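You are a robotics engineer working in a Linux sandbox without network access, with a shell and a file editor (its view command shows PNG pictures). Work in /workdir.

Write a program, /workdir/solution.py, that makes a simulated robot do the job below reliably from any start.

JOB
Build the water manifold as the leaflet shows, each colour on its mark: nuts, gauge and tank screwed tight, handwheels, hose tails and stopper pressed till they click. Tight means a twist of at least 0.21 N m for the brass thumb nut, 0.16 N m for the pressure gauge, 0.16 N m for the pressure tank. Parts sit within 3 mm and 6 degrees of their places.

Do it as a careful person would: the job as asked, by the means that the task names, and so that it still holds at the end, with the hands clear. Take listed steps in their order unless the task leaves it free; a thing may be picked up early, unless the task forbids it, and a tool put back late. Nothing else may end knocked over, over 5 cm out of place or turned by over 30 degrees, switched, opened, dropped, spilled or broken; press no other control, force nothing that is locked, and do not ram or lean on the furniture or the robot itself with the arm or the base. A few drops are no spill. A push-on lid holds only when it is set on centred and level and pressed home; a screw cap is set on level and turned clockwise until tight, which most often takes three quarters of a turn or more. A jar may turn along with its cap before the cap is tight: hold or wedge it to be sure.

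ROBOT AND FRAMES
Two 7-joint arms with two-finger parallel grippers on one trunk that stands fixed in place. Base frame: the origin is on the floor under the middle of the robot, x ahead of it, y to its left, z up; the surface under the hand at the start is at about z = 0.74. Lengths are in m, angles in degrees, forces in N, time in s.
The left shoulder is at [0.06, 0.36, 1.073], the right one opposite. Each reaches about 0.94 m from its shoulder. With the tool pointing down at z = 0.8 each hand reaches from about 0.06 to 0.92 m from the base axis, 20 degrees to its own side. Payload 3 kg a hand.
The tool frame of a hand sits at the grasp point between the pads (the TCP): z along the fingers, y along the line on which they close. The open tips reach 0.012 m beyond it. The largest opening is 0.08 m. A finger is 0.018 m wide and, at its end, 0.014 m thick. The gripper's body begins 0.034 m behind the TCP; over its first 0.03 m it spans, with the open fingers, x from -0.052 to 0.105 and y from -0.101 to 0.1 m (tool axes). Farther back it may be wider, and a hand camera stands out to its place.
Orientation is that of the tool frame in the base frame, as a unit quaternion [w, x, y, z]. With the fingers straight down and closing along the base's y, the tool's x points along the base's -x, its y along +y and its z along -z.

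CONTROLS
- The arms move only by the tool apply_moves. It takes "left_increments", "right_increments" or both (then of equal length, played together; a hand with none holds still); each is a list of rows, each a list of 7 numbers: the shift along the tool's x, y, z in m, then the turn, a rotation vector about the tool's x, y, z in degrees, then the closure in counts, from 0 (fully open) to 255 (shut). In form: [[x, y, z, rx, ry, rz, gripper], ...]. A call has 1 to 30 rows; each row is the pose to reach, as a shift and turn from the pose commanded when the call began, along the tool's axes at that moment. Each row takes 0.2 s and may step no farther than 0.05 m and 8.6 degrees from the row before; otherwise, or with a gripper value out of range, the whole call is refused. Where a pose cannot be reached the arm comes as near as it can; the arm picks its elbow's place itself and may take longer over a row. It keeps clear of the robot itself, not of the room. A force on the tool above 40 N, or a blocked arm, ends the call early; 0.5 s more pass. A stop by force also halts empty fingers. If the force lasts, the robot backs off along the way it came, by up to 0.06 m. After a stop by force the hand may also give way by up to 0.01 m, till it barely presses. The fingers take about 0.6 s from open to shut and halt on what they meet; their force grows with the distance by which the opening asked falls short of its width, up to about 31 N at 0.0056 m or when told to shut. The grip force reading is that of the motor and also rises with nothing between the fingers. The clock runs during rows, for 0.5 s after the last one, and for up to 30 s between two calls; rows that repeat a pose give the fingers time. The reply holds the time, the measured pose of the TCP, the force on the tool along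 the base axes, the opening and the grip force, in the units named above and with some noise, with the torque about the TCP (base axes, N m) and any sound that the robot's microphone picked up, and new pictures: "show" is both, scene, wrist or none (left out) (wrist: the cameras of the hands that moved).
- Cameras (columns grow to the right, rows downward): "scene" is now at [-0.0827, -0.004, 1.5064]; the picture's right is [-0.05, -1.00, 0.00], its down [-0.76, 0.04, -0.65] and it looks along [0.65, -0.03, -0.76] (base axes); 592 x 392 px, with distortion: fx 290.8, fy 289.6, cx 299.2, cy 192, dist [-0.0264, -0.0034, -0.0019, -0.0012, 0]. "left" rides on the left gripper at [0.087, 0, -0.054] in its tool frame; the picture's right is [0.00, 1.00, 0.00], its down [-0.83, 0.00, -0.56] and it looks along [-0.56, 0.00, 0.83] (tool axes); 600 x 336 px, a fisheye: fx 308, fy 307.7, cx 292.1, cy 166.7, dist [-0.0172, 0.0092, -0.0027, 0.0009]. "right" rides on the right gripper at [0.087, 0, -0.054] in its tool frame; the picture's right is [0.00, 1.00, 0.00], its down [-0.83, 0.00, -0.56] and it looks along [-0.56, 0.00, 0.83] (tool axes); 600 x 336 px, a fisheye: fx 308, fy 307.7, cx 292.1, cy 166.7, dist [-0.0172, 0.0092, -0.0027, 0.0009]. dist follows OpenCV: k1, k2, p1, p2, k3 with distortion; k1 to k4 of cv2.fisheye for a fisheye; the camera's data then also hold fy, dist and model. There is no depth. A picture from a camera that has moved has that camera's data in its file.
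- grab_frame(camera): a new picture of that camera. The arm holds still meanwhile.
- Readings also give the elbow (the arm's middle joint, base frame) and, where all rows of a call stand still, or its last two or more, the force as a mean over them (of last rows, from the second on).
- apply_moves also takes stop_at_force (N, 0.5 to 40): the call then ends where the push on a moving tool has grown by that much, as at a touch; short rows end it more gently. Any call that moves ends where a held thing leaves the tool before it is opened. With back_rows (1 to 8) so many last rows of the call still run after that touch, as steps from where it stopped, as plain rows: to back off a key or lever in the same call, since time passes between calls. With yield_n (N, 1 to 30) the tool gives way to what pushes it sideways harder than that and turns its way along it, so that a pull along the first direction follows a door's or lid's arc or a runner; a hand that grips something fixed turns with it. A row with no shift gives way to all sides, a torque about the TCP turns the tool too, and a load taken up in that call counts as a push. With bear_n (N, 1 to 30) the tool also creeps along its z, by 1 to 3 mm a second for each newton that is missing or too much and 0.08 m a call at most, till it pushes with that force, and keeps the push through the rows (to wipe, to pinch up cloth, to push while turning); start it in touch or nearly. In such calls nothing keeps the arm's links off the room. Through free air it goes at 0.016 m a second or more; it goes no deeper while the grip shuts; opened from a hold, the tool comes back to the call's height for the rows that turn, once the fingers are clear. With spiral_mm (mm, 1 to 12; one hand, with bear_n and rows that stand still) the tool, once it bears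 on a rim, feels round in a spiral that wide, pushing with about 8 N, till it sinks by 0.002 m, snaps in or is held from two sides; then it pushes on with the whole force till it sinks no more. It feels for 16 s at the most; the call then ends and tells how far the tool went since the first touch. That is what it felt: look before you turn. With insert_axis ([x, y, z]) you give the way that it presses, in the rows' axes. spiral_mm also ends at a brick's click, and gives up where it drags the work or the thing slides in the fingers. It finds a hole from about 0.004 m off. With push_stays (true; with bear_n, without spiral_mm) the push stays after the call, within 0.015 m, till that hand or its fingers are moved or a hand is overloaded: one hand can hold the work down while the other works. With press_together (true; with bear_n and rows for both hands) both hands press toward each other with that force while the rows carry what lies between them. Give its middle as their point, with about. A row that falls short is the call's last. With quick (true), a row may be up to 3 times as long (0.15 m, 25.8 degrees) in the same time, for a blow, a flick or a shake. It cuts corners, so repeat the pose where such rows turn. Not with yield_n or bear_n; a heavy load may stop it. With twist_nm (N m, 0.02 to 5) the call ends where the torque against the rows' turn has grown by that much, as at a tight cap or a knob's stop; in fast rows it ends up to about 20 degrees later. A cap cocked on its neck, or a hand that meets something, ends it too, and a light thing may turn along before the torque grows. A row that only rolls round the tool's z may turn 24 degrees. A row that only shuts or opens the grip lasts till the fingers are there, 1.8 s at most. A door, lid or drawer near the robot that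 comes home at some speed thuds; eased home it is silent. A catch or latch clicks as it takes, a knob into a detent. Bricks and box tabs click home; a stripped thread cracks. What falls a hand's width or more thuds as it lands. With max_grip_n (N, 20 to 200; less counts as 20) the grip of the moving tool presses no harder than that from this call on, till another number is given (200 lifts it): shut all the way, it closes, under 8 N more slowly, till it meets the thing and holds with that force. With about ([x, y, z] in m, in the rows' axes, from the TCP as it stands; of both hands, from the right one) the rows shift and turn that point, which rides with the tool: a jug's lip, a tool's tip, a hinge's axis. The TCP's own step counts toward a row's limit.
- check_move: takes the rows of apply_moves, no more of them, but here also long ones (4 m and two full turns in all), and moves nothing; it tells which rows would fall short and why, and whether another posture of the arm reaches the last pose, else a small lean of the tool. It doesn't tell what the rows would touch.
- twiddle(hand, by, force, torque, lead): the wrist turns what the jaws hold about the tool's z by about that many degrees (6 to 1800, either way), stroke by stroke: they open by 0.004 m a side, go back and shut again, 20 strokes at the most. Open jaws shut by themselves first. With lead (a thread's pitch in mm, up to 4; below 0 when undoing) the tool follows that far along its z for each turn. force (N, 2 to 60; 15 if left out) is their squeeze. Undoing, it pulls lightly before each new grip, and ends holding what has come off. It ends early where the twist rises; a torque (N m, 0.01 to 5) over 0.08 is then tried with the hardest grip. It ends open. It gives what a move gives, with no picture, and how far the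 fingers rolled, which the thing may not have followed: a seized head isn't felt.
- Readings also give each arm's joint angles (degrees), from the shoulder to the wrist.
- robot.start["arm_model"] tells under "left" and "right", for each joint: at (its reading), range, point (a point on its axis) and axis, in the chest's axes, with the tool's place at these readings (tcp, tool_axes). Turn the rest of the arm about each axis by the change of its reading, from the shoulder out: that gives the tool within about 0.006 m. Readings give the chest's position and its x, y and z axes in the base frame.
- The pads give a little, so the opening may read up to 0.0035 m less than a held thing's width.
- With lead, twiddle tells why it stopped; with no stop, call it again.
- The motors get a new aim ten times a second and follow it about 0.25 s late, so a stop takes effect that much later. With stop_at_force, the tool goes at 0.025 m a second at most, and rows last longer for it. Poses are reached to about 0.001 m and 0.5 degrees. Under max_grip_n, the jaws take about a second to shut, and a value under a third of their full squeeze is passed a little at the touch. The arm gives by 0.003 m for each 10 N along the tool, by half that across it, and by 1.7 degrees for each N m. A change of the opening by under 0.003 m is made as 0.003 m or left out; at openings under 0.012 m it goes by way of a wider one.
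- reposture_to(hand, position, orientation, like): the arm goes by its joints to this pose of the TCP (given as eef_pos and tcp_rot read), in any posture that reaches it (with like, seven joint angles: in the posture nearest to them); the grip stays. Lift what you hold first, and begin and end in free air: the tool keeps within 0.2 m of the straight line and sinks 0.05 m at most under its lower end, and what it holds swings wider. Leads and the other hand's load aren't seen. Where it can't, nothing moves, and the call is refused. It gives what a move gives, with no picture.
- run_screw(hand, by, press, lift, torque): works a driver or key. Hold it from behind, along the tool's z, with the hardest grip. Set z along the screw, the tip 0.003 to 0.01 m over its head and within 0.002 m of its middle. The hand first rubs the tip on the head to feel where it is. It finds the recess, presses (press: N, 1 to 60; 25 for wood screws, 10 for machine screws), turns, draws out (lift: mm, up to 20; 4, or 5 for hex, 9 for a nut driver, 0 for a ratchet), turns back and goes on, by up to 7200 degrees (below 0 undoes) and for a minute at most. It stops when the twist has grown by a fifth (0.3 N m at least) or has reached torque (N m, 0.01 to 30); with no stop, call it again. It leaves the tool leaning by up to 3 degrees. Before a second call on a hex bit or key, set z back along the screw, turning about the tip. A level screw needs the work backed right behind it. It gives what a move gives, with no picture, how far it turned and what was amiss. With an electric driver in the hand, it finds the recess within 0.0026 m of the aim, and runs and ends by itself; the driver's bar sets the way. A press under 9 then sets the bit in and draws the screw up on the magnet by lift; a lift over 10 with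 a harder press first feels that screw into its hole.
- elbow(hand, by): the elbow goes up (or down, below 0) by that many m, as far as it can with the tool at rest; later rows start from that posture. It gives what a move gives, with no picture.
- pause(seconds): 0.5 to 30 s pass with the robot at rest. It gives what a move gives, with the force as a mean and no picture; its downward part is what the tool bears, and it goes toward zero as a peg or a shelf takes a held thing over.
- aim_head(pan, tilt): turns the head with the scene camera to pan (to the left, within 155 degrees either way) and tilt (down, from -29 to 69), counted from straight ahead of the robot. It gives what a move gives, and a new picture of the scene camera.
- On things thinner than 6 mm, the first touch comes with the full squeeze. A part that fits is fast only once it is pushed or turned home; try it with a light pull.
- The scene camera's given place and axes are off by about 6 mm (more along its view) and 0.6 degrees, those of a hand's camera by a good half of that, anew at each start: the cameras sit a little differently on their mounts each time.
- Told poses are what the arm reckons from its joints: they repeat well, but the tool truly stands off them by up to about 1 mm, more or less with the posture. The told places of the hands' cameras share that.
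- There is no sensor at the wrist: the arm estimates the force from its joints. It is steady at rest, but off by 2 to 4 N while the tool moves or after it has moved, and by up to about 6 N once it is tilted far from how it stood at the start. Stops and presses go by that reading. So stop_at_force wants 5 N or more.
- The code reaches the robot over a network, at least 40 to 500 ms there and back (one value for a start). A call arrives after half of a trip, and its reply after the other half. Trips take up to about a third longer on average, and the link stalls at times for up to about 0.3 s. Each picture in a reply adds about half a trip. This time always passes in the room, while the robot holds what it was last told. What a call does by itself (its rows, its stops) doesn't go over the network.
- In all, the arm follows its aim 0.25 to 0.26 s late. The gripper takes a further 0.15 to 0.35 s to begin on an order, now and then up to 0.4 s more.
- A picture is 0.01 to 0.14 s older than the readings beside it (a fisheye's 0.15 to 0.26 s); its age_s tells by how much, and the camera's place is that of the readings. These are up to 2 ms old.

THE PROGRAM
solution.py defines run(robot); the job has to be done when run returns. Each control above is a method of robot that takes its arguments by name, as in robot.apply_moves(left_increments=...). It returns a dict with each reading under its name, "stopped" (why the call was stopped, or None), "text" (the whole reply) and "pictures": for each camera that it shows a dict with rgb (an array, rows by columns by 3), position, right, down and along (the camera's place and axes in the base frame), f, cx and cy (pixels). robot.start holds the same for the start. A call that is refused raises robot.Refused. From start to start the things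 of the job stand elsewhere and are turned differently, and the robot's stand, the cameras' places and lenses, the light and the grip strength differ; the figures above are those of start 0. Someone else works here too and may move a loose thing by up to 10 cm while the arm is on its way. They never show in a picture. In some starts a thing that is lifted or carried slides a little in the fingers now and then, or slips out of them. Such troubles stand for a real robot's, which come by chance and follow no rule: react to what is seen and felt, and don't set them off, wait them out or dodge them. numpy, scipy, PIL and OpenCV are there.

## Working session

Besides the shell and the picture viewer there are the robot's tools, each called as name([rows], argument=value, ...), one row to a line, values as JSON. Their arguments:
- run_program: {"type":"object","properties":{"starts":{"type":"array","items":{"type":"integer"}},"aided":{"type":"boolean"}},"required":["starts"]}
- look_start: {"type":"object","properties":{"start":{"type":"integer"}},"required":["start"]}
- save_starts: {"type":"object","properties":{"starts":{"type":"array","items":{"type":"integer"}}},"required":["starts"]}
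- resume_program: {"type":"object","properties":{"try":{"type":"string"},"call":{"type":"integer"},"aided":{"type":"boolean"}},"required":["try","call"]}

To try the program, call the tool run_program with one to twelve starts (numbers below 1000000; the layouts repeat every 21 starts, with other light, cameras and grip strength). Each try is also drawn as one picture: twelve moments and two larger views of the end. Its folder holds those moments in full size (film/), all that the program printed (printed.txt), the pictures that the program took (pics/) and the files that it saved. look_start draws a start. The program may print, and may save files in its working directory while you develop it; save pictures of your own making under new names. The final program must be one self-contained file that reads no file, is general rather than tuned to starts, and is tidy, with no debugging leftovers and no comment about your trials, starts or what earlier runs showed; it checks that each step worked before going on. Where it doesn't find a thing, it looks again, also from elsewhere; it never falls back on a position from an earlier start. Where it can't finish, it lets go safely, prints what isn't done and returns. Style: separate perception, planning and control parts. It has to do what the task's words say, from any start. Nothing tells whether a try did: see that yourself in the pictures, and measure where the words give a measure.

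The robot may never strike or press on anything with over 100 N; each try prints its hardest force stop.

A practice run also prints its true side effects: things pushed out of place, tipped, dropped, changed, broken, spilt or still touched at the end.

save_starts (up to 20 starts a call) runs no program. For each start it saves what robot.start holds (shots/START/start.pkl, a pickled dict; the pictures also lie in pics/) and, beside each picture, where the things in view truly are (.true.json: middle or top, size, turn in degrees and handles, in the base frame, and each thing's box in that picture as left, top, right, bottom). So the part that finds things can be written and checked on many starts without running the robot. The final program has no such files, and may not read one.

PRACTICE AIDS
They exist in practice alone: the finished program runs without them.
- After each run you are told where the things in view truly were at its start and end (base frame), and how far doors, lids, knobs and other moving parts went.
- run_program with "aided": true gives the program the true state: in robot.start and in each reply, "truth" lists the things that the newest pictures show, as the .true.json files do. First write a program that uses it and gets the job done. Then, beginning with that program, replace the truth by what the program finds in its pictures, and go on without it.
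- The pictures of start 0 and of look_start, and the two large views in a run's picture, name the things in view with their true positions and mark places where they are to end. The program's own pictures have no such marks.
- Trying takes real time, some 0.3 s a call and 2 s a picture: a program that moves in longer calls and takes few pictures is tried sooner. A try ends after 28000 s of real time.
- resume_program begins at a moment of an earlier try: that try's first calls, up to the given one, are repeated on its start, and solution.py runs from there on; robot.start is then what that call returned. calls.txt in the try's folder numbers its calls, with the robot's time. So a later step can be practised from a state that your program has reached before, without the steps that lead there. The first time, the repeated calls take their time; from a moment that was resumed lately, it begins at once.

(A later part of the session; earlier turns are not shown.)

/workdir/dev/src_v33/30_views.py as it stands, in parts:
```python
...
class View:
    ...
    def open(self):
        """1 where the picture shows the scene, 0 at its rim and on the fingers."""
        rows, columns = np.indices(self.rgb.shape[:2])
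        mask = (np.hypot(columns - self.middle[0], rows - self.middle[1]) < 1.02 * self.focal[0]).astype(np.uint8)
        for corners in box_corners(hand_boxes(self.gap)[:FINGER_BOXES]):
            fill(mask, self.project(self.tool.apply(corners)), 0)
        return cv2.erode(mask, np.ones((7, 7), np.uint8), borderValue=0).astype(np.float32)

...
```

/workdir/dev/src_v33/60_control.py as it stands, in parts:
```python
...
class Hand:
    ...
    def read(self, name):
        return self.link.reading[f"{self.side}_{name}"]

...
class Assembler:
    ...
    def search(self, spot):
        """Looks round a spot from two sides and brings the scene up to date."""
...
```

```bash
cd /workdir; cat dev/src/60_control*
```

```text
# ======================================================================================
# Control: the hands
# ======================================================================================

class Setback(Exception):
    """An action failed in a way that can be made good. `spot` is where things may have moved."""

    def __init__(self, hand, reason, spot=None):
        super().__init__(reason)
        self.hand, self.spot = hand, spot


class Dropped(Setback):
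    """The held part has left the hand."""


class OutOfReach(Setback):
    """The arm has no way to a pose, and has stayed in free air."""


class Refusal(Setback):
    """The robot has refused a call, and nothing has moved."""


class Unfinished(Exception):
    """The job cannot be taken any further."""


class Link:
    """The robot, its hands, its newest readings and the number of clicks that it has heard."""

    def __init__(self, robot):
        self.robot, self.reading, self.clicks = robot, robot.start, 0
        self.hands = [Hand(side, self) for side in SIDES]

    @property
    def fell_short(self):
        return "out of reach" in self.reading["text"]

    def call(self, control, **arguments):
        self.reading = getattr(self.robot, control)(**arguments)
        sounds = [line for line in self.reading["text"].splitlines() if line.startswith("heard")]
        self.clicks += any("snap" in sound or "click" in sound for sound in sounds)
        log_call(control, arguments, self.reading)  #DBG
        return self.reading["stopped"] or ""


class Hand:
    """One arm with its gripper and camera. Its poses are true ones: the calibration is allowed for."""

    MOST_ROWS = 30

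    def __init__(self, side, link):
        start = link.reading
        self.side, self.link, self.load, self.unreached = side, link, None, None
        self.outward = 1 if side == "left" else -1
        self.chain = Chain(start["arm_model"][side], Pose(start["chest position"], np.transpose(start["chest axes"])))
        self.calibration = Calibration(self.chain)
        self.opening = self.gap
        self.camera = self.told_tool.inverse() @ self.view().told

    def read(self, name):
        return self.link.reading[f"{self.side}_{name}"]

    @property
    def joints(self):
        return np.radians(self.read("joint angles"))

    @property
    def gap(self):
        return self.read("finger_gap")

    @property
    def told_tool(self):
        return Pose(self.read("eef_pos"), Rotation.from_quat(np.roll(self.read("tcp_rot"), -1)).as_matrix())

    @property
    def tool(self):
        return self.calibration.deflection(self.joints) @ self.told_tool @ self.calibration.fingers

    @property
    def held(self):
        return Body(self.load.kind, self.tool @ self.load.pose)

    def view(self):
        picture = self.link.reading["pictures"][self.side]
        return View(picture, self.side, self.joints, self.told_tool, self.gap).calibrate(self.calibration)

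    def rows(self, origin, poses):
        rows, previous = [], np.zeros(3)
        closure = int(round(255 * np.clip(1 - self.opening / WIDEST_OPENING, 0, 1)))
        for pose in poses:
            rotation = np.degrees(Rotation.from_matrix(origin.R.T @ pose.R).as_rotvec())
            previous = min(rotation, rotation - 360 * unit(rotation), key=lambda vector: norm(vector - previous))
            rows.append([*origin.local(pose.p).tolist(), *previous.tolist(), closure])
        return {f"{self.side}_increments": rows}

    def can_follow(self, poses):
        rows = self.rows(self.tool, poses[::-(len(poses) // self.MOST_ROWS + 1)][::-1])
        try:
            reply = self.link.robot.check_move(**rows)
        except self.link.robot.Refused:
            say("REFUSED check", sys.exception())  #DBG
            return False
        log_check(rows, reply)  #DBG
        return not any("fall short" in key for key in reply)

    def command(self, control, **arguments):
        """Uses a control of the robot; returns why it stopped early, if it did."""
        self.unreached = None
        try:
            stopped = self.link.call(control, **arguments)
        except self.link.robot.Refused as refusal:
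            raise Refusal(self, f"the robot refused a move: {refusal}") from refusal
        for hand in self.link.hands if self.opening else [self]:   # in shutting, it may take the other's load over
            if hand.load and (f"({hand.side} hand): the held thing left" in stopped or hand.gap < 4 * MM):
                lost, hand.load = hand.held, None
                raise Dropped(hand, f"the {lost.kind.name} slipped out of the hand", lost.centre)
        return stopped

    def follow(self, poses, show="none", **options):
        """Plays the poses as rows; returns why the robot stopped early, if it did."""
        origin, stopped = self.unreached or self.tool, ""
        while poses and not stopped:
            batch, poses = poses[:self.MOST_ROWS], poses[self.MOST_ROWS:]
            stopped = self.command("apply_moves", **self.rows(origin, batch), show="none" if poses else show, **options)
            origin = self.tool if self.link.fell_short else batch[-1]
        return stopped

    def go(self, poses, **options):
        if self.follow(poses, **options) or not self.tool.is_near(poses[-1], 8 * MM, 3):
            raise Setback(self, "the arm did not get to its pose", self.tool.p)

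    def swing_to(self, pose, joints):
        """Goes to the pose by the arm's joints, in the posture nearest to these angles."""
        orientation = np.roll(Rotation.from_matrix(pose.R).as_quat(), 1).tolist()
        try:
            self.command("reposture_to", hand=self.side, position=pose.p.tolist(), orientation=orientation,
                         like=np.degrees(joints).tolist())
        except Refusal:
            say("REFUSED", sys.exception())  #DBG
            return False
        return True

    def look(self, poses=()):
        """Goes along the poses and takes a picture at rest."""
        poses = list(poses) or [self.tool]
        self.go(poses + poses[-1:] * 2, show="wrist")
        return self.view()

    def settle(self, goal):
        for tolerance in (MM, 0.7 * MM):
            if not self.tool.is_near(goal, tolerance, 0.7):
                self.go(line(self.tool, goal) + [goal])

    def feel(self, goal, force, step):
        """Moves towards the goal until something pushes back with this force; tells whether it did."""
        stopped = self.follow(line(self.unreached or self.tool, goal, step), stop_at_force=force)
        if not stopped and not self.link.fell_short and norm(self.tool.p - goal.p) > 1.5 * MM:
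            self.unreached = goal   # rows count from the pose that the arm was last told
        return bool(stopped)

    def feel_for_hole(self):
        """Presses the load down and feels round with it; returns how far sideways that has taken the hand."""
        start = self.tool
        self.follow([start] * 2, bear_n=12, spiral_mm=4, insert_axis=(-UP @ start.R).tolist())
        self.relax()
        return norm((self.tool.p - start.p)[:2])

    def relax(self):
        """Ends whatever push the arm keeps up: a stop by force makes it hold the pose that it has."""
        self.feel(self.tool.shifted(2 * MM * UP), 0.5, 0.5 * MM)

    def set_opening(self, opening, **options):
        self.opening = opening
        self.follow([self.tool] * 2, **options)

    def take(self, aim):
        """Shuts on a part at the aim, which the pads centre between them."""
        self.set_opening(0, max_grip_n=200)
        if not -5 * MM < self.gap - aim.load.width < 3 * MM:
            self.set_opening(aim.opening)
            raise Setback(self, f"the fingers missed the {aim.load.kind.name}", aim.tool.p)
        self.load = replace(aim.load, pose=aim.load.pose.shifted(self.tool.local(aim.tool.p) * [1, 0, 1]))

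    def let_go(self, opening, distance):
        self.load, self.opening = None, opening
        self.go([self.tool] * 2 + line(self.tool, self.tool.backed(distance), 20 * MM))

    def roll(self, degrees, opening, **options):
        """Sets the fingers, then rolls the tool about its z; returns how far it rolled."""
        start, before, self.opening = self.tool, self.joints, opening
        angles = np.linspace(0, degrees, int(np.ceil(abs(degrees) / ROW_ROLL)) + 1)
        stopped = self.follow([start] + [start.turned(turn(start.z, angle)) for angle in angles], **options)
        return self.chain.roll_range(before)[1] - self.chain.roll_range(self.joints)[1] if stopped else degrees

    def tighten(self, torque, pitch):
        """Turns what lies between the fingers clockwise; tells whether its twist rose to the torque."""
        stopped = self.command("twiddle", hand=self.side, by=180, force=25, torque=torque, lead=pitch / MM)
        self.opening = self.gap
        if stopped and "rose to the torque" not in stopped:
            raise Setback(self, "the tightening was broken off", self.tool.p)
        return bool(stopped)


# ======================================================================================
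# Control: the job
# ======================================================================================

SEAT_TOLERANCE = 2.8 * MM
TWIST_GUARD = 0.35         # N m at which a long stroke ends early


class Assembler:
    """Takes each part through the actions that its state calls for, and makes setbacks good."""

    MOST_ACTIONS, MOST_SURVEYS = 24, 4

    def __init__(self, robot):
        self.link = Link(robot)
        self.hands = self.link.hands
        self.scene = self.planner = self.aim = None
        self.done, self.turned, self.misses, self.unconfirmed = [], {}, [], []
        self.clicks_before = self.surveys = 0

    def build(self):
        self.survey()
        for slot in SLOTS:
            checkpoint(self, slot)  #DBG
            self.install(slot)

    def install(self, slot):
        self.planner.start_afresh()
        self.clicks_before, self.surveys = self.link.clicks, 1
        for _ in range(self.MOST_ACTIONS):
            try:
                if slot not in self.scene.filled or any(hand.load for hand in self.hands):
                    self.advance(slot)
                elif self.finish(slot):
                    self.done.append(slot)
                    return
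            except Setback as setback:
                if isinstance(setback, Dropped) and norm(slot.pose(self.scene.block, 0).local(setback.spot)[:2]) < 0.03:
                    self.turned.setdefault(slot, 0)   # it may have fallen into its slot
                self.recover(setback)
        raise Unfinished(f"the {slot} did not go home")

    def advance(self, slot):
        hand = next((hand for hand in self.hands if hand.load), None)
        if hand is None:
            return self.fetch(slot.kind)
        wanted = hand.load.kind is slot.kind and slot not in self.scene.filled and not hand.load.doubtful
        if wanted and (aim := self.planner.seating(hand, hand.load)):
            self.seat(aim, slot)
        elif wanted and (aims := self.planner.hand_over(hand, hand.load)):
            self.hand_over(*aims)
        else:
            self.set_down(hand)

    def recover(self, setback):
        count_setback(setback)  #DBG
        hand = setback.hand
        if self.aim and not isinstance(setback, Dropped):
            self.planner.refuse(self.aim)
        self.aim = None
        if isinstance(setback, OutOfReach):
            return
        try:
            hand.follow(line(hand.tool, hand.tool.shifted(0.05 * UP) if hand.load else hand.tool.backed(0.05), 15 * MM))
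            if setback.spot is not None:
                self.search(setback.spot)
        except Setback as further:
            say("SETBACK in recovery", further)  #DBG
            if isinstance(further, Dropped):
                self.recover(further)

    # ---- Moving about

    def travel(self, hand, goal, aim=None, alone=True):
        """The rows to a goal from which the hand can go on to its aim; the other hand makes room if it is idle."""
        if alone:
            self.park(self.hands[1 - self.hands.index(hand)])
        obstacles, then = self.scene and Obstacles(self.scene), [aim.tool] if aim else []
        poses = route(hand, goal, obstacles)
        if poses and not keeps_posture(hand, [*poses, *then], obstacles):
            self.reposture(hand, goal, aim.swivel if aim else 0, obstacles)
            poses = route(hand, goal, obstacles)
            if poses and obstacles and forearm_room(hand, [*poses, *then], obstacles) < LEAST_ROOM:
                poses = None
        if poses is None or not hand.can_follow([*poses, *then]):
            raise OutOfReach(hand, "the arm cannot get there")
        return poses

    @staticmethod
    def reposture(hand, goal, swivel, obstacles):
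        """Brings the arm into its elbow-up posture: over the goal if it can, else where it is."""
        rise = line(hand.tool, aloft(hand, hand.tool))
        if not hand.tool.is_near(rise[-1], 5 * MM, 5):
            if not hand.can_follow(rise):
                return
            hand.go(rise)
        poses = [aloft(hand, goal), hand.tool]
        for pose, joints, solved in zip(poses, *hand.chain.solve(poses, swivel)):
            if solved and (not obstacles or swings_clear(hand, joints, obstacles)) and hand.swing_to(pose, joints):
                return

    def park(self, hand):
        goal = parking_pose(hand)
        if not hand.tool.is_near(goal, 0.02, 10):
            hand.go(self.travel(hand, goal, alone=False))

    def hover(self, aim, goal):
        """Takes the hand to a pose short of its aim and returns its view from there."""
        self.aim = aim
        say("aim", describe(aim))  #DBG
        view = aim.hand.look(self.travel(aim.hand, goal, aim))
        keep(self, view, aim)  #DBG
        return view

    # ---- Looking

    def views_from(self, hand, poses):
        views = []
        for pose in poses:
            try:
                views.append(hand.look(self.travel(hand, pose)))
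            except Dropped:
                raise
            except Setback:
                say("SETBACK in looking", sys.exception())  #DBG
                continue
        return views

    def survey(self):
        """Looks over the whole bench and finds everything anew; the first time it also calibrates the cameras."""
        while self.surveys < self.MOST_SURVEYS:
            attempt, self.surveys = self.surveys, self.surveys + 1
            views = [view for hand in self.hands for view in self.views_from(hand, [overview_pose(hand, attempt)])]
            block = find_block(views)
            if block is None:
                continue
            views = [view for hand in self.hands[::-1]
                     for view in self.views_from(hand, survey_poses(hand, block, attempt))]
            if self.take_in(views, block):
                return self.look_again([body for body in self.scene.loose if body.doubtful])
        raise Unfinished("the bench does not show what is needed")
< truncated lines 349-399 >
...     self.look_again([body for body in self.scene.loose if body.kind is kind])
            aim = self.planner.fetch(kind)
        if aim is None:
            nudge = first_found(self.planner.nudge(body) for body in self.scene.loose if body.kind is kind)
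            return self.push(*nudge) if nudge else self.survey()
        hand, wanted = aim.hand, aim.body.kind is kind
        hand.opening = aim.opening
        view = self.hover(aim, aim.tool.backed(HOVER))
        body = confirm(aim.body, view, self.scene)
        self.scene.loose.remove(aim.body)
        if body is None:
            self.unconfirmed.append(aim.body)
            if not 3 <= self.scene.denials(aim.body) < MOST_DENIALS:
                raise Setback(hand, f"the {aim.body.kind.name} does not show where it was", aim.body.centre)
            body = aim.body   # other views keep showing it just there, so the fingers will tell
        self.scene.loose.append(body)
        if moved := forget_moved(self.scene, [view]):
            self.aim = None
            raise Setback(hand, f"the {moved[0].kind.name} has moved", moved[0].centre)
        if aim := self.planner.grip(body, wanted=wanted):
            self.pick_up(aim)

    def push(self, start, end):
        hand = start.hand
        hand.opening = 0
        self.hover(start, start.tool.backed(HOVER))
        if hand.feel(start.tool, 9, 5 * MM):
            raise Setback(hand, "the hand met something", start.tool.p)
        self.scene.loose.remove(start.body)
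        hand.feel(end.tool, 8, 4 * MM)
        clear = hand.tool.shifted(5 * MM * unit(start.tool.p - end.tool.p))
        hand.follow([clear] + line(clear, clear.backed(HOVER), 20 * MM))
        self.search(end.body.centre)

    def pick_up(self, aim):
        self.aim, hand = aim, aim.hand
        say("pick", describe(aim))  #DBG
        hand.opening = aim.opening
        hand.go(self.travel(hand, aim.tool.backed(HOVER), aim) + [aim.tool.backed(0.045)] * 2)
        self.reach_in(aim)
        self.scene.loose.remove(aim.body)
        hand.go(line(hand.tool, hand.tool.shifted(0.03 * UP), 8 * MM))

    @staticmethod
    def reach_in(aim):
        hand = aim.hand
        touched = hand.feel(aim.tool, 8, 5 * MM)
        if not hand.tool.is_near(aim.tool, 4 * MM if touched else 6 * MM, 3):
            raise Setback(hand, "the hand met something", aim.tool.p)
        if not touched:
            hand.settle(aim.tool)
        hand.take(aim)

    def hand_over(self, give, take):
        giver, taker = give.hand, take.hand
        views = [self.hover(give, give.tool)]
        self.aim, taker.opening = take, take.opening
        views.append(taker.look(self.travel(taker, take.tool.backed(HOVER), take, alone=False)))
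        keep(self, views[-1], take)  #DBG
        giver.load = see_load(giver.load, views, self.scene)
        take = replace(take, tool=giver.held.pose @ take.load.pose.inverse())
        taker.go(line(taker.tool, take.tool.backed(0.05)) + [take.tool.backed(0.05)])
        self.reach_in(take)
        giver.let_go(give.opening, HOVER)

    def set_down(self, hand):
        aim = self.planner.resting_place(hand, hand.load)
        if aim is None:
            raise Unfinished(f"there is no free place for the {hand.load.kind.name}")
        hand.load = see_load(hand.load, [self.hover(aim, aim.tool.shifted(0.03 * UP))], self.scene)
        goal = aim.body.pose @ hand.load.pose.inverse()
        hand.go(line(hand.tool, goal.shifted(0.012 * UP)))
        hand.feel(goal.shifted(-8 * MM * UP), 5, 1.5 * MM)
        self.scene.loose.append(hand.held)
        hand.let_go(aim.opening, 0.05)

    def seat(self, aim, slot):
        hand, kind = aim.hand, slot.kind
        view = self.hover(aim, over_slot(aim.tool, kind))
        self.clicks_before, self.turned[slot] = self.link.clicks, 0
        for attempt in range(3):
            self.line_up(hand, slot, view)
            for force in (7, 13):
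                if not self.has_entered(hand, slot):
                    hand.feel(self.holding(hand, slot, kind.entered - 6 * MM), force, 2 * MM)
            if not self.has_entered(hand, slot):
                keep(self, hand.look(), aim)  #DBG
                if misjudged := self.foot_height(hand) > kind.touch + 1.2 * MM:
                    line_of_sight = hand.camera.p - hand.load.pose.apply(kind.middle)   # which a view leaves least sure
                    self.learn_from_touch(hand, slot, line_of_sight, 4 * MM)
                if attempt or not misjudged:
                    self.feel_in(hand, slot)
            if self.has_entered(hand, slot):
                if kind.is_tippy:
                    self.start_thread(hand, slot)
                self.scene.filled.append(slot)
                return hand.let_go(aim.opening, 0.035)
            rise = max(kind.touch + 12 * MM - self.foot_height(hand), 5 * MM)
            view = hand.look(line(hand.tool, hand.tool.shifted(rise * UP), 8 * MM))
            keep(self, view, aim)  #DBG
        hand.load = replace(hand.load, doubtful=slot in self.misses and kind is not PLATE)
        self.misses.append(slot)
        raise Setback(hand, f"the {kind.name} did not go in")

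    def feel_in(self, hand, slot):
        """Feels for the slot. A disc that is far off its pin tips in the fingers as if it sank, so it is taken anew."""
        strayed = hand.feel_for_hole() > 3 * MM and slot not in self.misses
        if slot.kind.is_disc and (strayed or not self.has_entered(hand, slot)):
            self.misses.append(slot)
            hand.load = replace(hand.load, doubtful=True)
            raise Setback(hand, f"the {slot.kind.name} is not where it seemed to be in the hand")

    def line_up(self, hand, slot, view):
        """Brings the held part just over its slot, by where the view shows the two."""
        for _ in range(3):
            hand.load = see_load(hand.load, [view], self.scene)
            if not follow_block(self.scene, [view], [hand.held]):
                raise Setback(hand, "the block does not show where it was", self.scene.block.p)
            goal = self.holding(hand, slot, slot.kind.touch + 4 * MM)
            over_goal = goal.shifted((hand.tool.p[2] - goal.p[2]) * UP)
            if hand.tool.is_near(over_goal, 3 * MM, 0.3 if slot.kind is PLATE else 3):
                break
            view = hand.look(line(hand.tool, goal.shifted(4 * MM * UP)))
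            keep(self, view, self.aim)  #DBG
        if slot.kind.is_tippy:
            self.stand_beside(hand, slot)
        elif hand.feel(goal, 9, 5 * MM):
            self.learn_from_touch(hand, slot, UP @ hand.tool.R, 20 * MM)
            raise Setback(hand, f"the {slot.kind.name} hangs lower than it seemed to")
        hand.settle(self.holding(hand, slot, slot.kind.touch + 4 * MM))

    def stand_beside(self, hand, slot):
        """Stands the held part next to its shallow hole for a moment, to feel its height and see where its foot is."""
        aside = beside(slot, self.scene.block)
        hand.go(line(hand.tool, self.holding(hand, slot, self.foot_height(hand)).shifted(aside)))
        if hand.feel(self.holding(hand, slot, -20 * MM).shifted(aside), 7, 2 * MM):
            self.learn_from_touch(hand, slot, UP @ hand.tool.R, 20 * MM)
            view = hand.look()
            keep(self, view, self.aim)  #DBG
            follow_block(self.scene, [view], [hand.held])
            hand.load = see_foot(hand.load, view, self.scene)
        clear = hand.tool.shifted(5 * MM * UP)
        hand.go([clear] * 2 + line(clear, self.holding(hand, slot, 5 * MM), 10 * MM))

    def learn_from_touch(self, hand, slot, direction, limit):
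        """Shifts the load along a direction in the tool frame, so that it touches where the hand has felt it do."""
        excess = np.clip(self.foot_height(hand) - slot.kind.touch, -limit, limit)
        say("touch excess %.1f" % (excess / MM))  #DBG
        shift = -excess * direction / max(UP @ hand.tool.R @ direction, 0.7 * norm(direction))
        hand.load = replace(hand.load, pose=hand.load.pose.shifted(shift))

    def holding(self, hand, slot, height):
        """The pose of the hand that holds its part upright over the slot, with the foot at this height."""
        place, part = slot.pose(self.scene.block, height), hand.held.pose
        if slot.kind is PLATE:
            axes = place.R @ turn(UP, 180 * (part.x @ place.x < 0))
        else:
            axes = swing(part.z, UP) @ part.R
        return Pose(place.p, axes) @ hand.load.pose.inverse()

    def foot_height(self, hand):
        return hand.held.pose.p[2] - self.scene.block.p[2]

    def has_entered(self, hand, slot):
        kind = slot.kind
        say("height %.1f entered %.1f off" % (self.foot_height(hand) / MM, kind.entered / MM), (hand.held.pose.p - slot.pose(self.scene.block, 0).p)[:2] / MM)  #DBG
        return self.foot_height(hand) < kind.lodged

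    def start_thread(self, hand, slot):
        """Screws the held part in by a first stroke, and tries with a light pull whether the thread has caught."""
        start, axis = hand.tool, hand.held.pose.p
        stroke = [start.turned(turn(-UP, angle), axis).shifted(-slot.kind.pitch * angle / 360 * UP)
                  for angle in np.linspace(0, FIRST_STROKE, int(FIRST_STROKE / ROW_TURN) + 2)]
        hand.follow([pose.shifted(-1.5 * MM * UP) for pose in stroke[:-1]] + stroke[-1:], twist_nm=TWIST_GUARD)
        self.turned[slot] = FIRST_STROKE
        rest = hand.tool
        hand.feel(rest.shifted(5 * MM * UP), 6, MM)
        say("pull rise %.1f" % ((hand.tool.p[2] - rest.p[2]) / MM), "sank %.1f" % ((start.p[2] - rest.p[2]) / MM))  #DBG
        if hand.tool.p[2] > rest.p[2] + 3 * MM:
            raise Setback(hand, f"the thread of the {slot.kind.name} did not catch")
        hand.go([rest])

    # ---- Making fast

    def finish(self, slot):
        """Presses or screws home a part that is in its slot; tells whether it then sits as it should."""
        kind = slot.kind
        height, width, _ = kind.grips[0] if kind.turns else (0, 0, 0)
        tcp, opening = (height + 2) * MM, opening_for(width * MM, 10 * MM)
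        if not kind.turns:
            tcp, opening = kind.length + FINGER_REACH, 0
        aim = self.planner.over(slot, kind.seated + tcp, opening)
        if aim is None:
            raise Unfinished(f"no hand gets at the {slot}")
        aim.hand.opening = opening
        proud = self.inspect(slot, self.hover(aim, aim.tool.backed(0.05)))
        if kind.turns:
            tight = self.screw(aim.hand, slot, tcp, opening)
            view = aim.hand.look(line(aim.hand.tool, aim.hand.tool.backed(0.05)))
            return self.inspect(slot, view) < SEAT_TOLERANCE and tight
        if kind.clicks:
            return self.press(aim.hand, slot, tcp, (34, 38))
        return proud < SEAT_TOLERANCE or self.press(aim.hand, slot, tcp, (14,))

    def inspect(self, slot, view):
        """How far the part stands proud of its seat; a part that does not show there is looked for from elsewhere."""
        follow_block(self.scene, [view])
        share, proud = see_slot(slot, [view], self.scene)
        keep(self, view, self.aim)  #DBG
        if share > 0.3:
            return proud
        spot = slot.pose(self.scene.block, 0).p
        views = self.look_round(spot)
        if views and follow_block(self.scene, views) and see_slot(slot, views, self.scene)[0] < 0.3:
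            self.scene.filled.remove(slot)
        raise Setback(self.aim.hand, f"the {slot.kind.name} does not show in its place", spot)

    def press(self, hand, slot, tcp, forces):
        """Presses with the shut fingertips until the part clicks; tells whether it did or else feels seated."""
        seat = Pose(slot.pose(self.scene.block, slot.kind.seated + tcp).p, hand.tool.R)
        hand.go(line(hand.tool, seat.backed(slot.kind.lodged - slot.kind.seated + 0.01)))
        if not hand.feel(seat.backed(-10 * MM), 6, 2 * MM) and hand.tool.p[2] < seat.p[2] - 6 * MM:
            self.scene.filled.remove(slot)
            self.turned.pop(slot)
            raise Setback(hand, f"the fingers found no {slot.kind.name} in its place", seat.p)
        say("press from %.1f" % ((hand.tool.p[2] - seat.p[2]) / MM))  #DBG
        for force in forces:
            if self.link.clicks == self.clicks_before or not slot.kind.clicks:
                hand.feel(seat.backed(-0.016), force, MM)
                say("press to %.1f" % ((hand.tool.p[2] - seat.p[2]) / MM), self.link.clicks - self.clicks_before)  #DBG
        proud = hand.tool.p[2] - seat.p[2]
        hand.go(line(hand.tool, seat.backed(0.025)))
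        return self.link.clicks > self.clicks_before or proud < (0.5 * MM if slot.kind.clicks else SEAT_TOLERANCE)

    def screw(self, hand, slot, tcp, opening):
        """Runs the part down its thread in long strokes, then tightens it; tells whether it took the torque."""
        kind, stalls = slot.kind, 0
        while True:
            to_go = 360 * kind.turns - 60 - self.turned[slot]
            hand.roll(hand.chain.roll_range(hand.joints)[0], opening)
            height = max(kind.entered - kind.pitch * self.turned[slot] / 360, kind.seated)
            place = slot.pose(self.scene.block, height + tcp).p
            goal = Pose(place, tool_axes(spin_of(hand.tool.R))) @ hand.calibration.fingers
            if not hand.tool.is_near(goal, 5 * MM, 5):
                hand.go(line(hand.tool, goal.backed(0.03)))
                if hand.feel(goal, 9, 5 * MM):
                    raise Setback(hand, f"the fingers met the {kind.name}")
            hand.settle(goal)
            if to_go < 30 or stalls > 2:
                break
            stroke = min(to_go, hand.chain.roll_range(hand.joints)[1])
            rolled = hand.roll(stroke, 0, twist_nm=TWIST_GUARD, max_grip_n=20)
            self.turned[slot] += rolled
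            stalls += rolled != stroke
        margins = (0.06,) * (4 + int(max(to_go, 0) / 180)) + (0.04, 0.02)
        return any(hand.tighten(kind.torque + margin, kind.pitch) for margin in margins)

    # ---- Leaving

    def leave(self):
        """Puts down what is still held and takes both hands clear of the work."""
        for hand in self.hands:
            for action in (self.set_down, self.park) if hand.load else (self.park,):
                try:
                    action(hand)
                except (Setback, Unfinished, self.link.robot.Refused) as trouble:
                    print(f"The {hand.side} hand could not get clear: {trouble}.")


def run(robot):
    assembler = Assembler(robot)
    assembler = resume(assembler, robot)  #DBG
    try:
        assembler.build()
    except Exception as trouble:   # whatever it is, the hands still have to get clear
        say(traceback.format_exc())  #DBG
        print(f"Stopped: {trouble}.")
    assembler.leave()
    left = [str(slot) for slot in SLOTS if slot not in assembler.done]
    print("Not done: " + "; ".join(left) + "." if left else "The manifold is built.")
```

```bash
cd /workdir; sed -n 345,402p dev/src/60_control.py; echo -----; grep -n "" runs/033_start153/log.txt | awk -F: '{ $1=""; print }' | awk '$1>=385 && $1<=510' | cut -c1-260
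```

```text
                     for view in self.views_from(hand, survey_poses(hand, block, attempt))]
            if self.take_in(views, block):
                return self.look_again([body for body in self.scene.loose if body.doubtful])
        raise Unfinished("the bench does not show what is needed")

    def take_in(self, views, block):
        close = [view for view in views if norm(view.pose.p - block.p) < 0.36]
        calibrations = {hand.side: hand.calibration for hand in self.hands}
        if {view.side for view in close} != set(SIDES):
            return False
        if self.scene:
            fit = fit_marks(self.scene, block, close, FLAT)
        else:
            fit = calibrate(calibrations, close, block)
            for side, calibration in calibrations.items():
                calibration.learn_fingers([view.calibrate(calibration) for view in views if view.side == side])
        say("survey agreement", round(fit.agreement, 2), fit.body.pose.p, heading(fit.body.pose.x))  #DBG
        views = [view.calibrate(calibrations[view.side]) for view in views]
        block = fit.body.pose
        board = fit.agreement > 0.5 and find_board(views, block)
        leaflet = board and find_leaflet(views, board)
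        if not leaflet:
            return False
        filled = self.scene.filled if self.scene else []
        self.scene = Scene(block, board, leaflet, filled, self.turned, self.hands, self.unconfirmed)
        self.planner = Planner(self.scene, self.hands)
        find_parts(self.scene, views)
        keep_survey(self, views)  #DBG
        return True

    def look_round(self, spot):
        return [view for aim in self.planner.lookouts(spot) for view in self.views_from(aim.hand, [aim.tool])]

    def search(self, spot):
        """Looks round a spot from two sides and brings the scene up to date."""
        if views := self.look_round(spot):
            if not follow_block(self.scene, views) and norm((spot - self.scene.block.p)[:2]) < 0.2:
                return self.survey()
            forget_moved(self.scene, views)
            find_parts(self.scene, views)
            keep_survey(self, views)  #DBG

    def look_again(self, bodies):
        """Finds these loose parts anew, from close by."""
        for body in bodies:
            if body in self.scene.loose and self.planner.lookouts(body.centre):
                self.scene.loose.remove(body)
                self.search(body.centre)

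    # ---- Handling

    def fetch(self, kind):
        aim = self.planner.fetch(kind)
        if aim is None:
            self.look_again([body for body in self.scene.loose if body.kind is kind])
            aim = self.planner.fetch(kind)
        if aim is None:
            nudge = first_found(self.planner.nudge(body) for body in self.scene.loose if body.kind is kind)
-----
  386  1001 aim R  (0.500 0.000 0.950) spin 90 tilt 45 open 30 cost 0
  393  1015 load blue hose tail firm 0.36 slid 0.37 ag 0.90 n 98 was [23.55  0.    6.86] [-1.  0. -0.] is [23.33  0.38  8.08] [-1.   -0.01  0.  ]
  397  1025 aim L  (0.587 -0.107 0.831) spin 16 tilt 0 open 26 cost 4
  402  1035 TEST FALL IN blue hose tail at -26 mm along the block
  402  1035 SETBACK let fall over the slot (test)
  407  1043 block ag 0.83 n 383 [ 0.49 -0.12 -0.12] 0.1
  407  1043 slot blue hose tail at -26 mm along the block ag 0.30 n 16 share 0.81 [ 0.    0.07 -7.55]
  407  1043 scene  pressure tank [ 815 -199  765] t91 y87 | pressure gauge [766  20 764] t0 y-165 | blue handwheel [ 467 -467  757] t0 y-57 | blue handwheel [ 514 -323  757] t0 y-71 | red handwheel [529 270 758] t5 y85 | red hose tail [612 143 780] t0 y-74 | b
  413  1057 block 0.49
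  451  1121 survey agreement 0.76 [ 0.62 -0.09  0.8 ] 82.66125368776002
  451  1121 board 0.63
  451  1121 leaflet 0.7
  451  1121 slot blue hose tail at -26 mm along the block ag 0.07 n 6 share 0.97 [ 0.   -0.03 -6.48]
  451  1121 scene  pressure tank [ 815 -199  765] t92 y87 | pressure gauge [766  20 764] t0 y63 | blue handwheel [ 467 -466  757] t0 y-44 | red handwheel [530 270 759] t6 y70 | blue handwheel [ 514 -322  757] t0 y-69 | blue hose tail [ 577 -116  828] t25 y-145
  451  1121 aim L blue hose tail t25 y-145 (0.569 -0.122 0.849) spin 49 tilt 6 open 28 cost 14
  453  1154 confirm blue hose tail ag 0.74 share -0.09 shift [-1.7  -1.52 -0.01]
  453  1154 SETBACK the blue hose tail does not show where it was
  461  1170 block ag 0.86 n 542 [-0.22  0.07  0.24] -0.12
  461  1170 slot blue hose tail at -26 mm along the block ag 0.29 n 31 share 0.72 [-0.01 -0.08 -6.91]
  461  1170 scene  pressure tank [ 815 -199  765] t92 y87 | pressure gauge [766  20 764] t0 y63 | blue handwheel [ 467 -466  757] t0 y-44 | red handwheel [530 270 759] t6 y70 | blue handwheel [ 514 -322  757] t0 y-69 | red hose tail [612 143 780] t0 y-116 | bl
  469  1187 block 0.49
  510  1257 survey agreement 0.77 [ 0.62 -0.09  0.8 ] 82.68178365519012
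  510  1257 board 0.66
  510  1257 leaflet 0.7
  510  1257 slot blue hose tail at -26 mm along the block ag 0.24 n 21 share 1.00 [0.08 0.03 6.51]
  510  1257 scene  pressure tank [ 815 -199  765] t89 y89 | pressure gauge [765  20 765] t0 y-163 | blue handwheel [ 467 -466  757] t0 y93 | blue handwheel [ 514 -322  757] t0 y-73 | red handwheel [523 188 757] t0 y70 | red hose tail [612 143 779] t0 y-117 | b
  510  1257 aim L  (0.588 -0.107 0.849) spin -10 tilt 0 open 0 cost 7
```

```bash
cd /workdir; grep -n "def see_slot" -A32 dev/src/40_scene.py; grep -n "def find_parts" -A60 dev/src/40_scene.py; cat dev/x5.py | head -80
```

```text
380:def see_slot(slot, views, scene):
381-    """How well the views bear out that the slot holds its part, from -1 to 1, and how far above its seat that is."""
382-    seated = scene.installed(slot)
383-    others = [scene.installed(other) for other in scene.filled if (other.x, other.y) != (slot.x, slot.y)]
384-    starts = [Body(seated.kind, seated.pose.shifted(proud * UP))
385-              for proud in np.arange(0, slot.kind.lodged - slot.kind.seated, 6 * MM)]
386-    start = max(starts, key=lambda start: sum(share_in(view, start, others) for view in views))
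387-    fit = fit_pose(start, views, (10, 6, 4, 2, 2), IN_SLOT, others=others)
388-    share = np.mean([share_in(view, fit.body, others) for view in views])
389-    say("slot", str(slot), "ag %.2f n %d share %.2f" % (fit.agreement, fit.support, share), (fit.body.pose.p - seated.pose.p) / MM)  #DBG
390-    return share, fit.body.pose.p[2] - seated.pose.p[2]
267:def find_parts(scene, views):
268-    """Adds to the scene the missing parts that the views show; one may also have stayed in the slot that is next."""
269-    slot = next((slot for slot in SLOTS if slot not in scene.filled), None)
270-    if slot and slot.kind in scene.missing() and slot in scene.tried:
271-        share, proud = see_slot(slot, best_views(views, scene.installed(slot).centre, 2) or views, scene)
272-        if share > 0.6 and proud > -2.5 * MM:
273-            scene.filled.append(slot)
274-    if PLATE in scene.missing() and (plate := find_plate(scene, views)):
275-        scene.loose.append(plate)
276-    failed = []
277-    for _ in range(3):
278-        before = len(scene.loose)
279-        for _, colour, spot in blobs_in(views, scene, scene.bodies()) if scene.missing() else ():
280-            kinds = [kind for kind in scene.missing() if colour in kind.colours]
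281-            explained = any(norm(body.skin[:, :2] - spot[:2]).min() < 0.02 for body in scene.loose[before:])
282-            if kinds and not explained and not any(colour == c and norm(spot - p) < 0.012 for c, p in failed):
283-                body = identify(kinds, spot, views, scene, scene.bodies())
284-                if body and norm((body.centre - spot)[:2]) > 0.015:
285-                    body = identify(kinds, body.centre, views, scene, scene.bodies())
286-                if body and scene.denials(body) < MOST_DENIALS:
287-                    scene.loose.append(body)
288-                else:
289-                    failed.append((colour, spot))
290-        if len(scene.loose) == before:
291-            break
292-
293-
294-def share_in(view, body, others):
295-    """How well the view bears the body out, from -1 to 1; about 0 where it does not show the body's place."""
296-    if view.pose.local(body.centre)[2] < 0.03 or not view.shows(body.skin[::20]).any():
297-        return 0.0
298-    return weigh(body, [Chip(view, body.centre, 1.3 * body.kind.radius, others)])[1]
299-
300-
301-def forget_moved(scene, views):
302-    """Takes the loose parts out of the scene that the views no longer show in their places; returns them."""
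303-    moved = []
304-    for body in scene.loose:
305-        clear = [view for view in views
306-                 if view.steepness(body.centre) < 55 and view.shows(body.skin[::20]).mean() > 0.6]
307-        if clear and max(share_in(view, body, scene.bodies(body)) for view in clear) < -0.1:
308-            moved.append(body)
309-    scene.loose = [body for body in scene.loose if body not in moved]
310-    return moved
311-
312-
313-def confirm(body, view, scene):
314-    """The loose part as a close view shows it, or None if it is not there."""
315-    others = scene.bodies(body)
316-    if body.kind is not PLATE:
317-        body = identify([body.kind], body.centre, [view, *body.views[:3]], scene, others)
318-    if body is None:
319-        return None
320-    fit = fit_pose(body, [view], (4, 3, 2, 2), TOUCH_UP, others=others)
321-    share = share_in(view, fit.body, others)
322-    say("confirm", body.kind.name, "ag %.2f share %.2f" % (fit.agreement, share), "shift", (fit.body.centre - body.centre) / MM)  #DBG
323-    is_there = min(fit.agreement, share) > 0.25 and fit.agreement + share > 0.95
324-    return replace(fit.body, views=body.views) if is_there else None
325-
326-
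327-def see_load(load, views, scene):

# ---- development only: exercises the rarer ways of recovery
_seat, _hand_over = Assembler.seat, Assembler.hand_over
_T = {}
def _rng(self):
    return _T.setdefault('rng', np.random.default_rng(int(abs(self.scene.block.p[0]) * 1e6) + 1))
def _test_seat(self, aim, slot):
    hand, rng = aim.hand, _rng(self)
    if slot not in _T:
        _T[slot] = True
        if rng.random() < (0.5 if slot.kind is PLATE or slot.kind.is_tippy else 0.12):
            self.hover(aim, over_slot(aim.tool, slot.kind))
            say('TEST DOUBT', slot)
            hand.load = replace(hand.load, doubtful=True)
            raise Setback(hand, 'doubt (test)')
        if slot.kind is not PLATE and not slot.kind.is_tippy and rng.random() < 0.14:
            self.hover(aim, over_slot(aim.tool, slot.kind))
            lost, hand.load = hand.held, None
            hand.set_opening(hand.gap + 10 * MM)
            say('TEST FALL IN', slot)
            raise Dropped(hand, 'let fall over the slot (test)', lost.centre)
    return _seat(self, aim, slot)
def _test_hand_over(self, give, take):
    _hand_over(self, give, take)
    taker = take.hand
    if 'other' not in _T and taker.load.kind is not TANK and _rng(self).random() < 0.4:
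        _T['other'] = True
        load, taker.load = taker.load, None
        taker.set_opening(taker.gap + 10 * MM); taker.set_opening(0)
        taker.load = load
        say('TEST OTHER', load.kind.name)
Assembler.seat, Assembler.hand_over = _test_seat, _test_hand_over
```

```bash
cd /workdir; python3 - <<'E'
import glob,re,collections
res=collections.defaultdict(list)
for f in sorted(glob.glob('runs/0[23]*/log.txt')):
    if int(f.split('/')[1][:3])<23: continue
    cur=None;fr=None
    L=open(f).read().splitlines()
    for i,l in enumerate(L):
        m=re.search(r'===== (.*?) at ',l)
        if m: cur=m.group(1).split()[-1]
        m=re.search(r'press from (\S+)',l)
        if m: fr=float(m.group(1))
        m=re.search(r'press to (\S+) (\d+)',l)
        if m: res[cur].append((fr,float(m.group(1)),int(m.group(2)),f.split('/')[1]))
import numpy as np
for k,v in res.items():
    a=np.array([x[:3] for x in v])
    print(k,len(v),'from',np.percentile(a[:,0],[0,5,50,95,100]),'to',np.percentile(a[:,1],[0,5,50,95,100]))
    print('   no click',[x for x in v if x[2]==0][:12])
E
awk '$1>=465' runs/033_start151/log.txt | cut -c1-330 | head -60
```

```text
tail 141 from [-1.4  0.   1.3  1.8  2.2] to [-5.5 -0.6  0.1  0.6  0.9]
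   no click [(-0.6, -0.8, 0, '023_start44'), (-0.6, -0.8, 0, '023_start44'), (0.0, -0.0, 0, '031_start131'), (0.0, -0.0, 0, '031_start131'), (-0.4, 0.1, 0, '032_start154'), (-0.4, 0.1, 0, '032_start154'), (-1.4, -5.4, 0, '033_start153'), (-1.4, -5.5, 0, '033_start153')]
stopper 43 from [1.  1.2 1.7 2.  2.2] to [-0.2 -0.1  0.5  0.8  0.9]
   no click []
handwheel 166 from [0.3 0.6 1.2 1.6 2.1] to [-1.1   -0.675 -0.1    0.5    0.9  ]
   no click []
None 1 from [1.4 1.4 1.4 1.4 1.4] to [0.2 0.2 0.2 0.2 0.2]
   no click []
 466  1062 aim R  (0.635 -0.189 0.817) spin -36 tilt 0 open 35 cost 1
 471  1071 TEST FALL IN blanking stopper at +78 mm along the block
 471  1071 SETBACK let fall over the slot (test)
 476  1077 block ag 0.82 n 372 [0.24 0.34 0.34] -0.0
 476  1077 slot blanking stopper at +78 mm along the block ag 0.29 n 28 share 0.98 [-0.07 -0.09 -7.63]
 476  1077 scene: pressure tank [ 740 -122  774] t90 y-129 | pressure gauge [719  84 774] t0 y-7 | blue handwheel [ 499 -451  757] t0 y-98 | red handwheel [472  88 757] t0 y145 | red handwheel [447 283 757] t0 y24 | blue handwheel [ 417 -412  754] t37 y-177 MISSING ['blanking stopper']
 485  1092 block 0.48
 523  1144 survey agreement 0.64 [ 0.6  -0.11  0.8 ] -89.38382401712965
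 523  1144 board 0.58
 523  1144 leaflet 0.85
 523  1144 slot blanking stopper at +78 mm along the block ag 0.23 n 22 share 0.98 [ 0.03  0.04 -4.24]
 523  1144 scene: pressure tank [ 741 -122  774] t91 y-129 | pressure gauge [719  84 774] t0 y-120 | blue handwheel [ 499 -452  757] t0 y-110 | red handwheel [447 282 757] t0 y-2 | red handwheel [473  87 757] t0 y106 | blue handwheel [ 417 -412  755] t35 y179 MISSING ['blanking stopper']
 530  1174 block 0.47
 558  1214    > apply_moves {}  ['left hand out of reach, approached as far as the arm can: row 11 (row 11: the arm is stretched; short by 0.003 m and 1.0 degrees)']
 571  1228 survey agreement 0.73 [ 0.6  -0.11  0.8 ] -89.4785308834817
 571  1228 board 0.64
 571  1228 leaflet 0.84
 571  1228 slot blanking stopper at +78 mm along the block ag 0.32 n 31 share 0.99 [ 0.08 -0.01 -7.62]
 571  1228 scene: pressure tank [ 741 -123  773] t90 y-130 | pressure gauge [719  84 774] t0 y-36 | blue handwheel [ 417 -411  754] t35 y-177 | blue handwheel [ 499 -451  756] t0 y-91 | red handwheel [473  87 757] t0 y95 | red handwheel [447 282 757] t0 y-40 MISSING ['blanking stopper']
 578  1268 block 0.48
 616  1319 survey agreement 0.7 [ 0.6  -0.11  0.8 ] -89.38922432524062
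 616  1319 board 0.62
 616  1319 leaflet 0.84
 616  1319 slot blanking stopper at +78 mm along the block ag 0.38 n 37 share 0.98 [-0.   -0.01 -7.51]
 616  1319 scene: pressure tank [ 741 -122  774] t90 y-129 | pressure gauge [719  84 774] t0 y-38 | blue handwheel [ 499 -451  757] t0 y-108 | red handwheel [472  87 757] t0 y142 | red handwheel [447 282 757] t0 y14 | blue handwheel [ 417 -412  754] t35 y-174 MISSING ['blanking stopper']
 616  1319 Traceback (most recent call last):
  File "solution.py", line 2540, in run
    assembler.build()
    ~~~~~~~~~~~~~~~^^
  File "solution.py", line 2100, in build
    self.install(slot)
    ~~~~~~~~~~~~^^^^^^
  File "solution.py", line 2108, in install
    self.advance(slot)
    ~~~~~~~~~~~~^^^^^^
  File "solution.py", line 2121, in advance
    return self.fetch(slot.kind)
           ~~~~~~~~~~^^^^^^^^^^^
  File "solution.py", line 2271, in fetch
    return self.push(*nudge) if nudge else self.survey()
                                           ~~~~~~~~~~~^^
  File "solution.py", line 2216, in survey
    raise Unfinished("the bench does not show what is needed")
<run_path>.Unfinished: the bench does not show what is needed
```

```bash
cd /workdir; python3 - <<'E'
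import glob,re,collections
import numpy as np
res=collections.defaultdict(list)
for f in sorted(glob.glob('runs/03[01]*/log.txt')):
    L=open(f).read().splitlines()
    for i,l in enumerate(L):
        m=re.search(r' slot (.*?) (?:at .*? block )?ag (\S+) n (\d+) share (\S+) \[(.*)\]',l)
        if m:
            res[m.group(1).split()[-1]].append([float(m.group(2)),float(m.group(3)),float(m.group(4)),float(m.group(5).split()[2])])
for k,v in res.items():
    a=np.array(v)
    print(k,len(v)); 
    for j,n in enumerate(['ag','n','share','proud']): print('   ',n,np.round(np.percentile(a[:,j],[0,5,25,50,75,95,100]),2))
E
grep -n "^class Kind" -A110 dev/src/20_shapes.py | head -190
```

```text
cartridge 44
    ag [0.21 0.23 0.36 0.48 0.58 0.61 0.62]
    n [19.   21.15 33.75 45.5  54.   57.   59.  ]
    share [0.64 0.66 0.7  0.71 0.75 0.78 0.79]
    proud [-6.08 -1.85 -1.2  -0.64 -0.    0.5   0.96]
plate 11
    ag [0.18 0.2  0.26 0.28 0.29 0.3  0.31]
    n [31.  34.5 40.  47.  49.  52.5 53. ]
    share [0.47 0.47 0.48 0.49 0.49 0.51 0.52]
    proud [-1.6  -1.52 -1.02 -0.51  0.02  0.64  1.13]
nut 46
    ag [0.26 0.77 0.83 0.9  0.92 0.97 0.99]
    n [19.   55.5  60.   65.   67.   70.75 72.  ]
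    share [0.62 0.8  0.86 0.89 0.9  0.93 0.94]
    proud [-0.8  -0.57 -0.32  1.87  5.52  5.9   6.14]
tail 33
    ag [0.17 0.24 0.34 0.41 0.46 0.53 0.56]
    n [10.  14.  20.  24.  27.  31.8 34. ]
    share [0.98 0.98 0.99 1.   1.   1.   1.  ]
    proud [-6.2  -1.07  0.03  0.21  0.51  1.06  1.17]
stopper 11
    ag [0.14 0.17 0.26 0.42 0.46 0.47 0.48]
    n [ 7.   8.5 13.  21.  23.  23.5 24. ]
    share [0.46 0.7  0.96 0.98 0.99 1.   1.  ]
    proud [-5.5  -2.98  0.32  0.52  0.69  0.78  0.84]
handwheel 44
    ag [0.7  0.73 0.75 0.78 0.81 0.84 0.92]
    n [56.   64.3  69.   72.   75.25 79.85 87.  ]
    share [0.93 0.95 0.98 0.99 0.99 1.   1.  ]
    proud [-0.49  0.69  1.1   1.66  2.01  2.77  2.97]
gauge 22
    ag [0.09 0.3  0.48 0.6  0.7  0.74 0.79]
    n [ 15.    50.05  79.    97.5  114.75 121.95 130.  ]
    share [0.35 0.36 0.42 0.56 0.85 0.95 0.97]
    proud [-5.99  0.4   1.01  2.6   4.11  4.26  4.29]
tank 22
    ag [0.61 0.66 0.72 0.8  0.82 0.88 0.94]
    n [ 88.    94.1  104.25 108.5  112.75 123.8  136.  ]
    share [0.67 0.69 0.78 0.82 0.84 0.9  0.94]
    proud [-0.82 -0.54 -0.2   1.56  3.34  3.6   3.81]
43:class Kind:
44-    """One sort of part. Its z runs along its axis, from the foot that goes on or into the block."""
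45-    name: str
46-    solids: list
47-    count: int = 1
48-    rests: tuple = (0,)        # the tilts at which it rests on a level top
49-    leans: tuple = ()          # tilts at which it may lean on something
50-    grips: tuple = ()          # (height of the TCP, width, angles between the hand and the axis)
51-    flat_ends: bool = False    # whether the fingers can take it by its ends
52-    touch: float = 0.0         # height of its foot over the block where it can first meet something
53-    lodged: float = 0.0        # height of its foot from which on it stays by itself
54-    entered: float = 0.0       # height of its foot once it is on or in, before it is pressed or screwed
55-    seated: float = 0.0        # height of its foot in the end
56-    clicks: bool = False
57-    turns: float = 0.0
58-    torque: float = 0.0
59-
60-    @cached_property
61-    def skin(self):
62-        return np.vstack([solid.skin for solid in self.solids])
63-
64-    @cached_property
65-    def length(self):
66-        return self.skin[:, 2].max()
67-
68-    @cached_property
69-    def middle(self):
70-        return (self.skin.min(0) + self.skin.max(0)) / 2
71-
72-    @cached_property
73-    def radius(self):
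74-        return norm(self.skin - self.middle).max()
75-
76-    @cached_property
77-    def colours(self):
78-        return sorted({solid.colour for solid in self.solids})
79-
80-    @property
81-    def is_disc(self):
82-        return self.radius < 0.02
83-
84-    @property
85-    def is_tippy(self):
86-        """Whether it has to be screwed in some way before it stands firm."""
87-        return self.turns > 0 and self.entered < 0
88-
89-    @property
90-    def pitch(self):
91-        return (self.entered - self.seated) / self.turns
92-
93-    @cached_property
94-    def installed(self):
95-        """What shows of it above the block."""
96-        solids = [solid for solid in self.solids if solid.bounds[1][2] > 1 * MM - self.seated]
97-        return replace(self, solids=solids)
98-
99-
100-@dataclass(eq=False)
101-class Body:
102-    kind: Kind
103-    pose: Pose
104-    views: tuple = ()          # the views that show it in this pose
105-    doubtful: bool = False     # whether they could as well show something else
106-
107-    @property
108-    def centre(self):
109-        return self.pose.apply(self.kind.middle)
110-
111-    @property
112-    def tilt(self):
113-        return angle_between(self.pose.z, UP)
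114-
115-    @cached_property
116-    def skin(self):
117-        return self.pose.apply(self.kind.skin)
118-
119-
120-ALONG, ACROSS, REVERSED = (0, 25, 45), (90, 70, 110, 130), (180, 155)
121-
122-
123-def cartridge(name, colour):
124-    return Kind(f"{name} cartridge", [
125-        lathe(BRASS, (0, 10.5), (0.8, 11.3), (24, 11.3)), lathe(colour, (24, 14.9), (31.5, 14.9)),
126-        lathe(BRASS, (31.5, 5.7), (51, 5.7)), lathe(BRASS, (51, 4), (60.5, 4))],
127-        count=2, rests=(0, 81), leans=(60, 100), grips=((45, 11.4, ALONG), (12, 22.6, ACROSS)), flat_ends=True,
128-        lodged=-10 * MM, entered=-24 * MM, seated=-24 * MM)
129-
130-
131-def hose_tail(name, colour, count):
132-    return Kind(f"{name} hose tail", [
133-        lathe(colour, (0, 4.5), (1.5, 5.8), (24.3, 5.8)), lathe(colour, (24.3, 10.2), (37.8, 10.2)),
134-        lathe(colour, (37.8, 4.7), (62, 4.7)), *(lathe(colour, (foot, 5.9), (foot + 7, 4.8)) for foot in (41, 48, 55))],
135-        count=count, rests=(0, 90, 180), leans=(70, 110), flat_ends=True,
136-        grips=((55, 11.5, ALONG), (12, 11.6, ACROSS + REVERSED), *((height, 20.4, ACROSS) for height in (24, 29, 34))),
137-        lodged=-8 * MM, entered=-22.7 * MM, seated=-24 * MM, clicks=True)
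138-
139-
140-def handwheel(name, colour):
141-    return Kind(f"{name} handwheel", [
142-        lathe(colour, (0, 15), (3, 16.4), (12, 16.4), (14.5, 14.9)), lathe(PALE, (14.5, 6.55), (15, 6.55))],
143-        count=2, rests=(0, 180), leans=(35, 90, 145),
144-        grips=((13, 33.4, ALONG), (7, 33.4, (135,)), (1.5, 33.4, REVERSED)),
145-        touch=37 * MM, lodged=33.2 * MM, entered=29.3 * MM, seated=28 * MM, clicks=True)
146-
147-
148-THREAD = lathe(BRASS, (0, 4.7), (1, 5.7), (12, 5.7))
149-CARTRIDGES = {RED: cartridge("red", RED), BLUE: cartridge("blue", BLUE)}
150-HANDWHEELS = {RED: handwheel("red", RED), BLUE: handwheel("blue", BLUE)}
151-STOPPER = Kind("blanking stopper", [lathe(BLACK, (0, 4.3), (2, 5.8), (24.3, 5.8)),
152-                                    lathe(BLACK, (24.3, 10.3), (37.7, 10.3))],
153-               rests=(0, 79, 180), leans=(100,), flat_ends=True,
```

```bash
cd /workdir; cat dev/rv.py | head -40; ls runs/033_start151 runs/033_start151/film
```

```text
exec(open('/workdir/dev/lib.py').read())
exec(open('/workdir/dev/debug.py').read().replace("def say(*a):","def _say(*a):").replace("def keep(","def _keep("))
def records(run):
    R=[]
    with open(glob.glob(f'/workdir/runs/{run}*/views.pkl')[0] if '_' not in run else f'/workdir/runs/{run}/views.pkl','rb') as f:
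        while True:
            try: R.append(loads(f))
            except EOFError: break
    return R
def held(r): return [Body(l.kind,r['tools'][s]@l.pose) for s,l in r.get('loads',{}).items() if l]
def full(r,view=None,scale=1,extra=()):
    v=view or r['view']; S=r['scene']
    im=draw(v,[Body(MARKS,S.block)]+[S.installed(s) for s in S.filled]+S.loose+held(r)+list(extra),215/v.white.mean(),scale)
    cv2.putText(im,'%d %s'%(r['call'],r['where']),(5,15),0,0.5,(255,255,255),1); return im
if __name__=='__main__':
    R=records(sys.argv[1]); want=[int(a) for a in sys.argv[2:]]
    if not want: print([(r['call'],r['where']) for r in R])
    else: sheet([full(r,v) for r in R if r['call'] in want for v in r.get('views',[r.get('view')])],'/workdir/v/a.png',2 if len(want)<5 else 3)
runs/033_start151:
calls.log
calls.txt
ckpt_106.pkl
ckpt_122.pkl
ckpt_160.pkl
ckpt_211.pkl
ckpt_258.pkl
ckpt_290.pkl
ckpt_363.pkl
ckpt_449.pkl
ckpt_46.pkl
ckpt_63.pkl
ckpt_91.pkl
film
film.png
log.txt
pics
printed.txt
solution.py
views.pkl

runs/033_start151/film:
00_0s.png
01_36s.png
02_97s.png
03_156s.png
04_217s.png
05_309s.png
06_431s.png
07_597s.png
08_791s.png
09_978s.png
10_1163s.png
11_1351s.png
```

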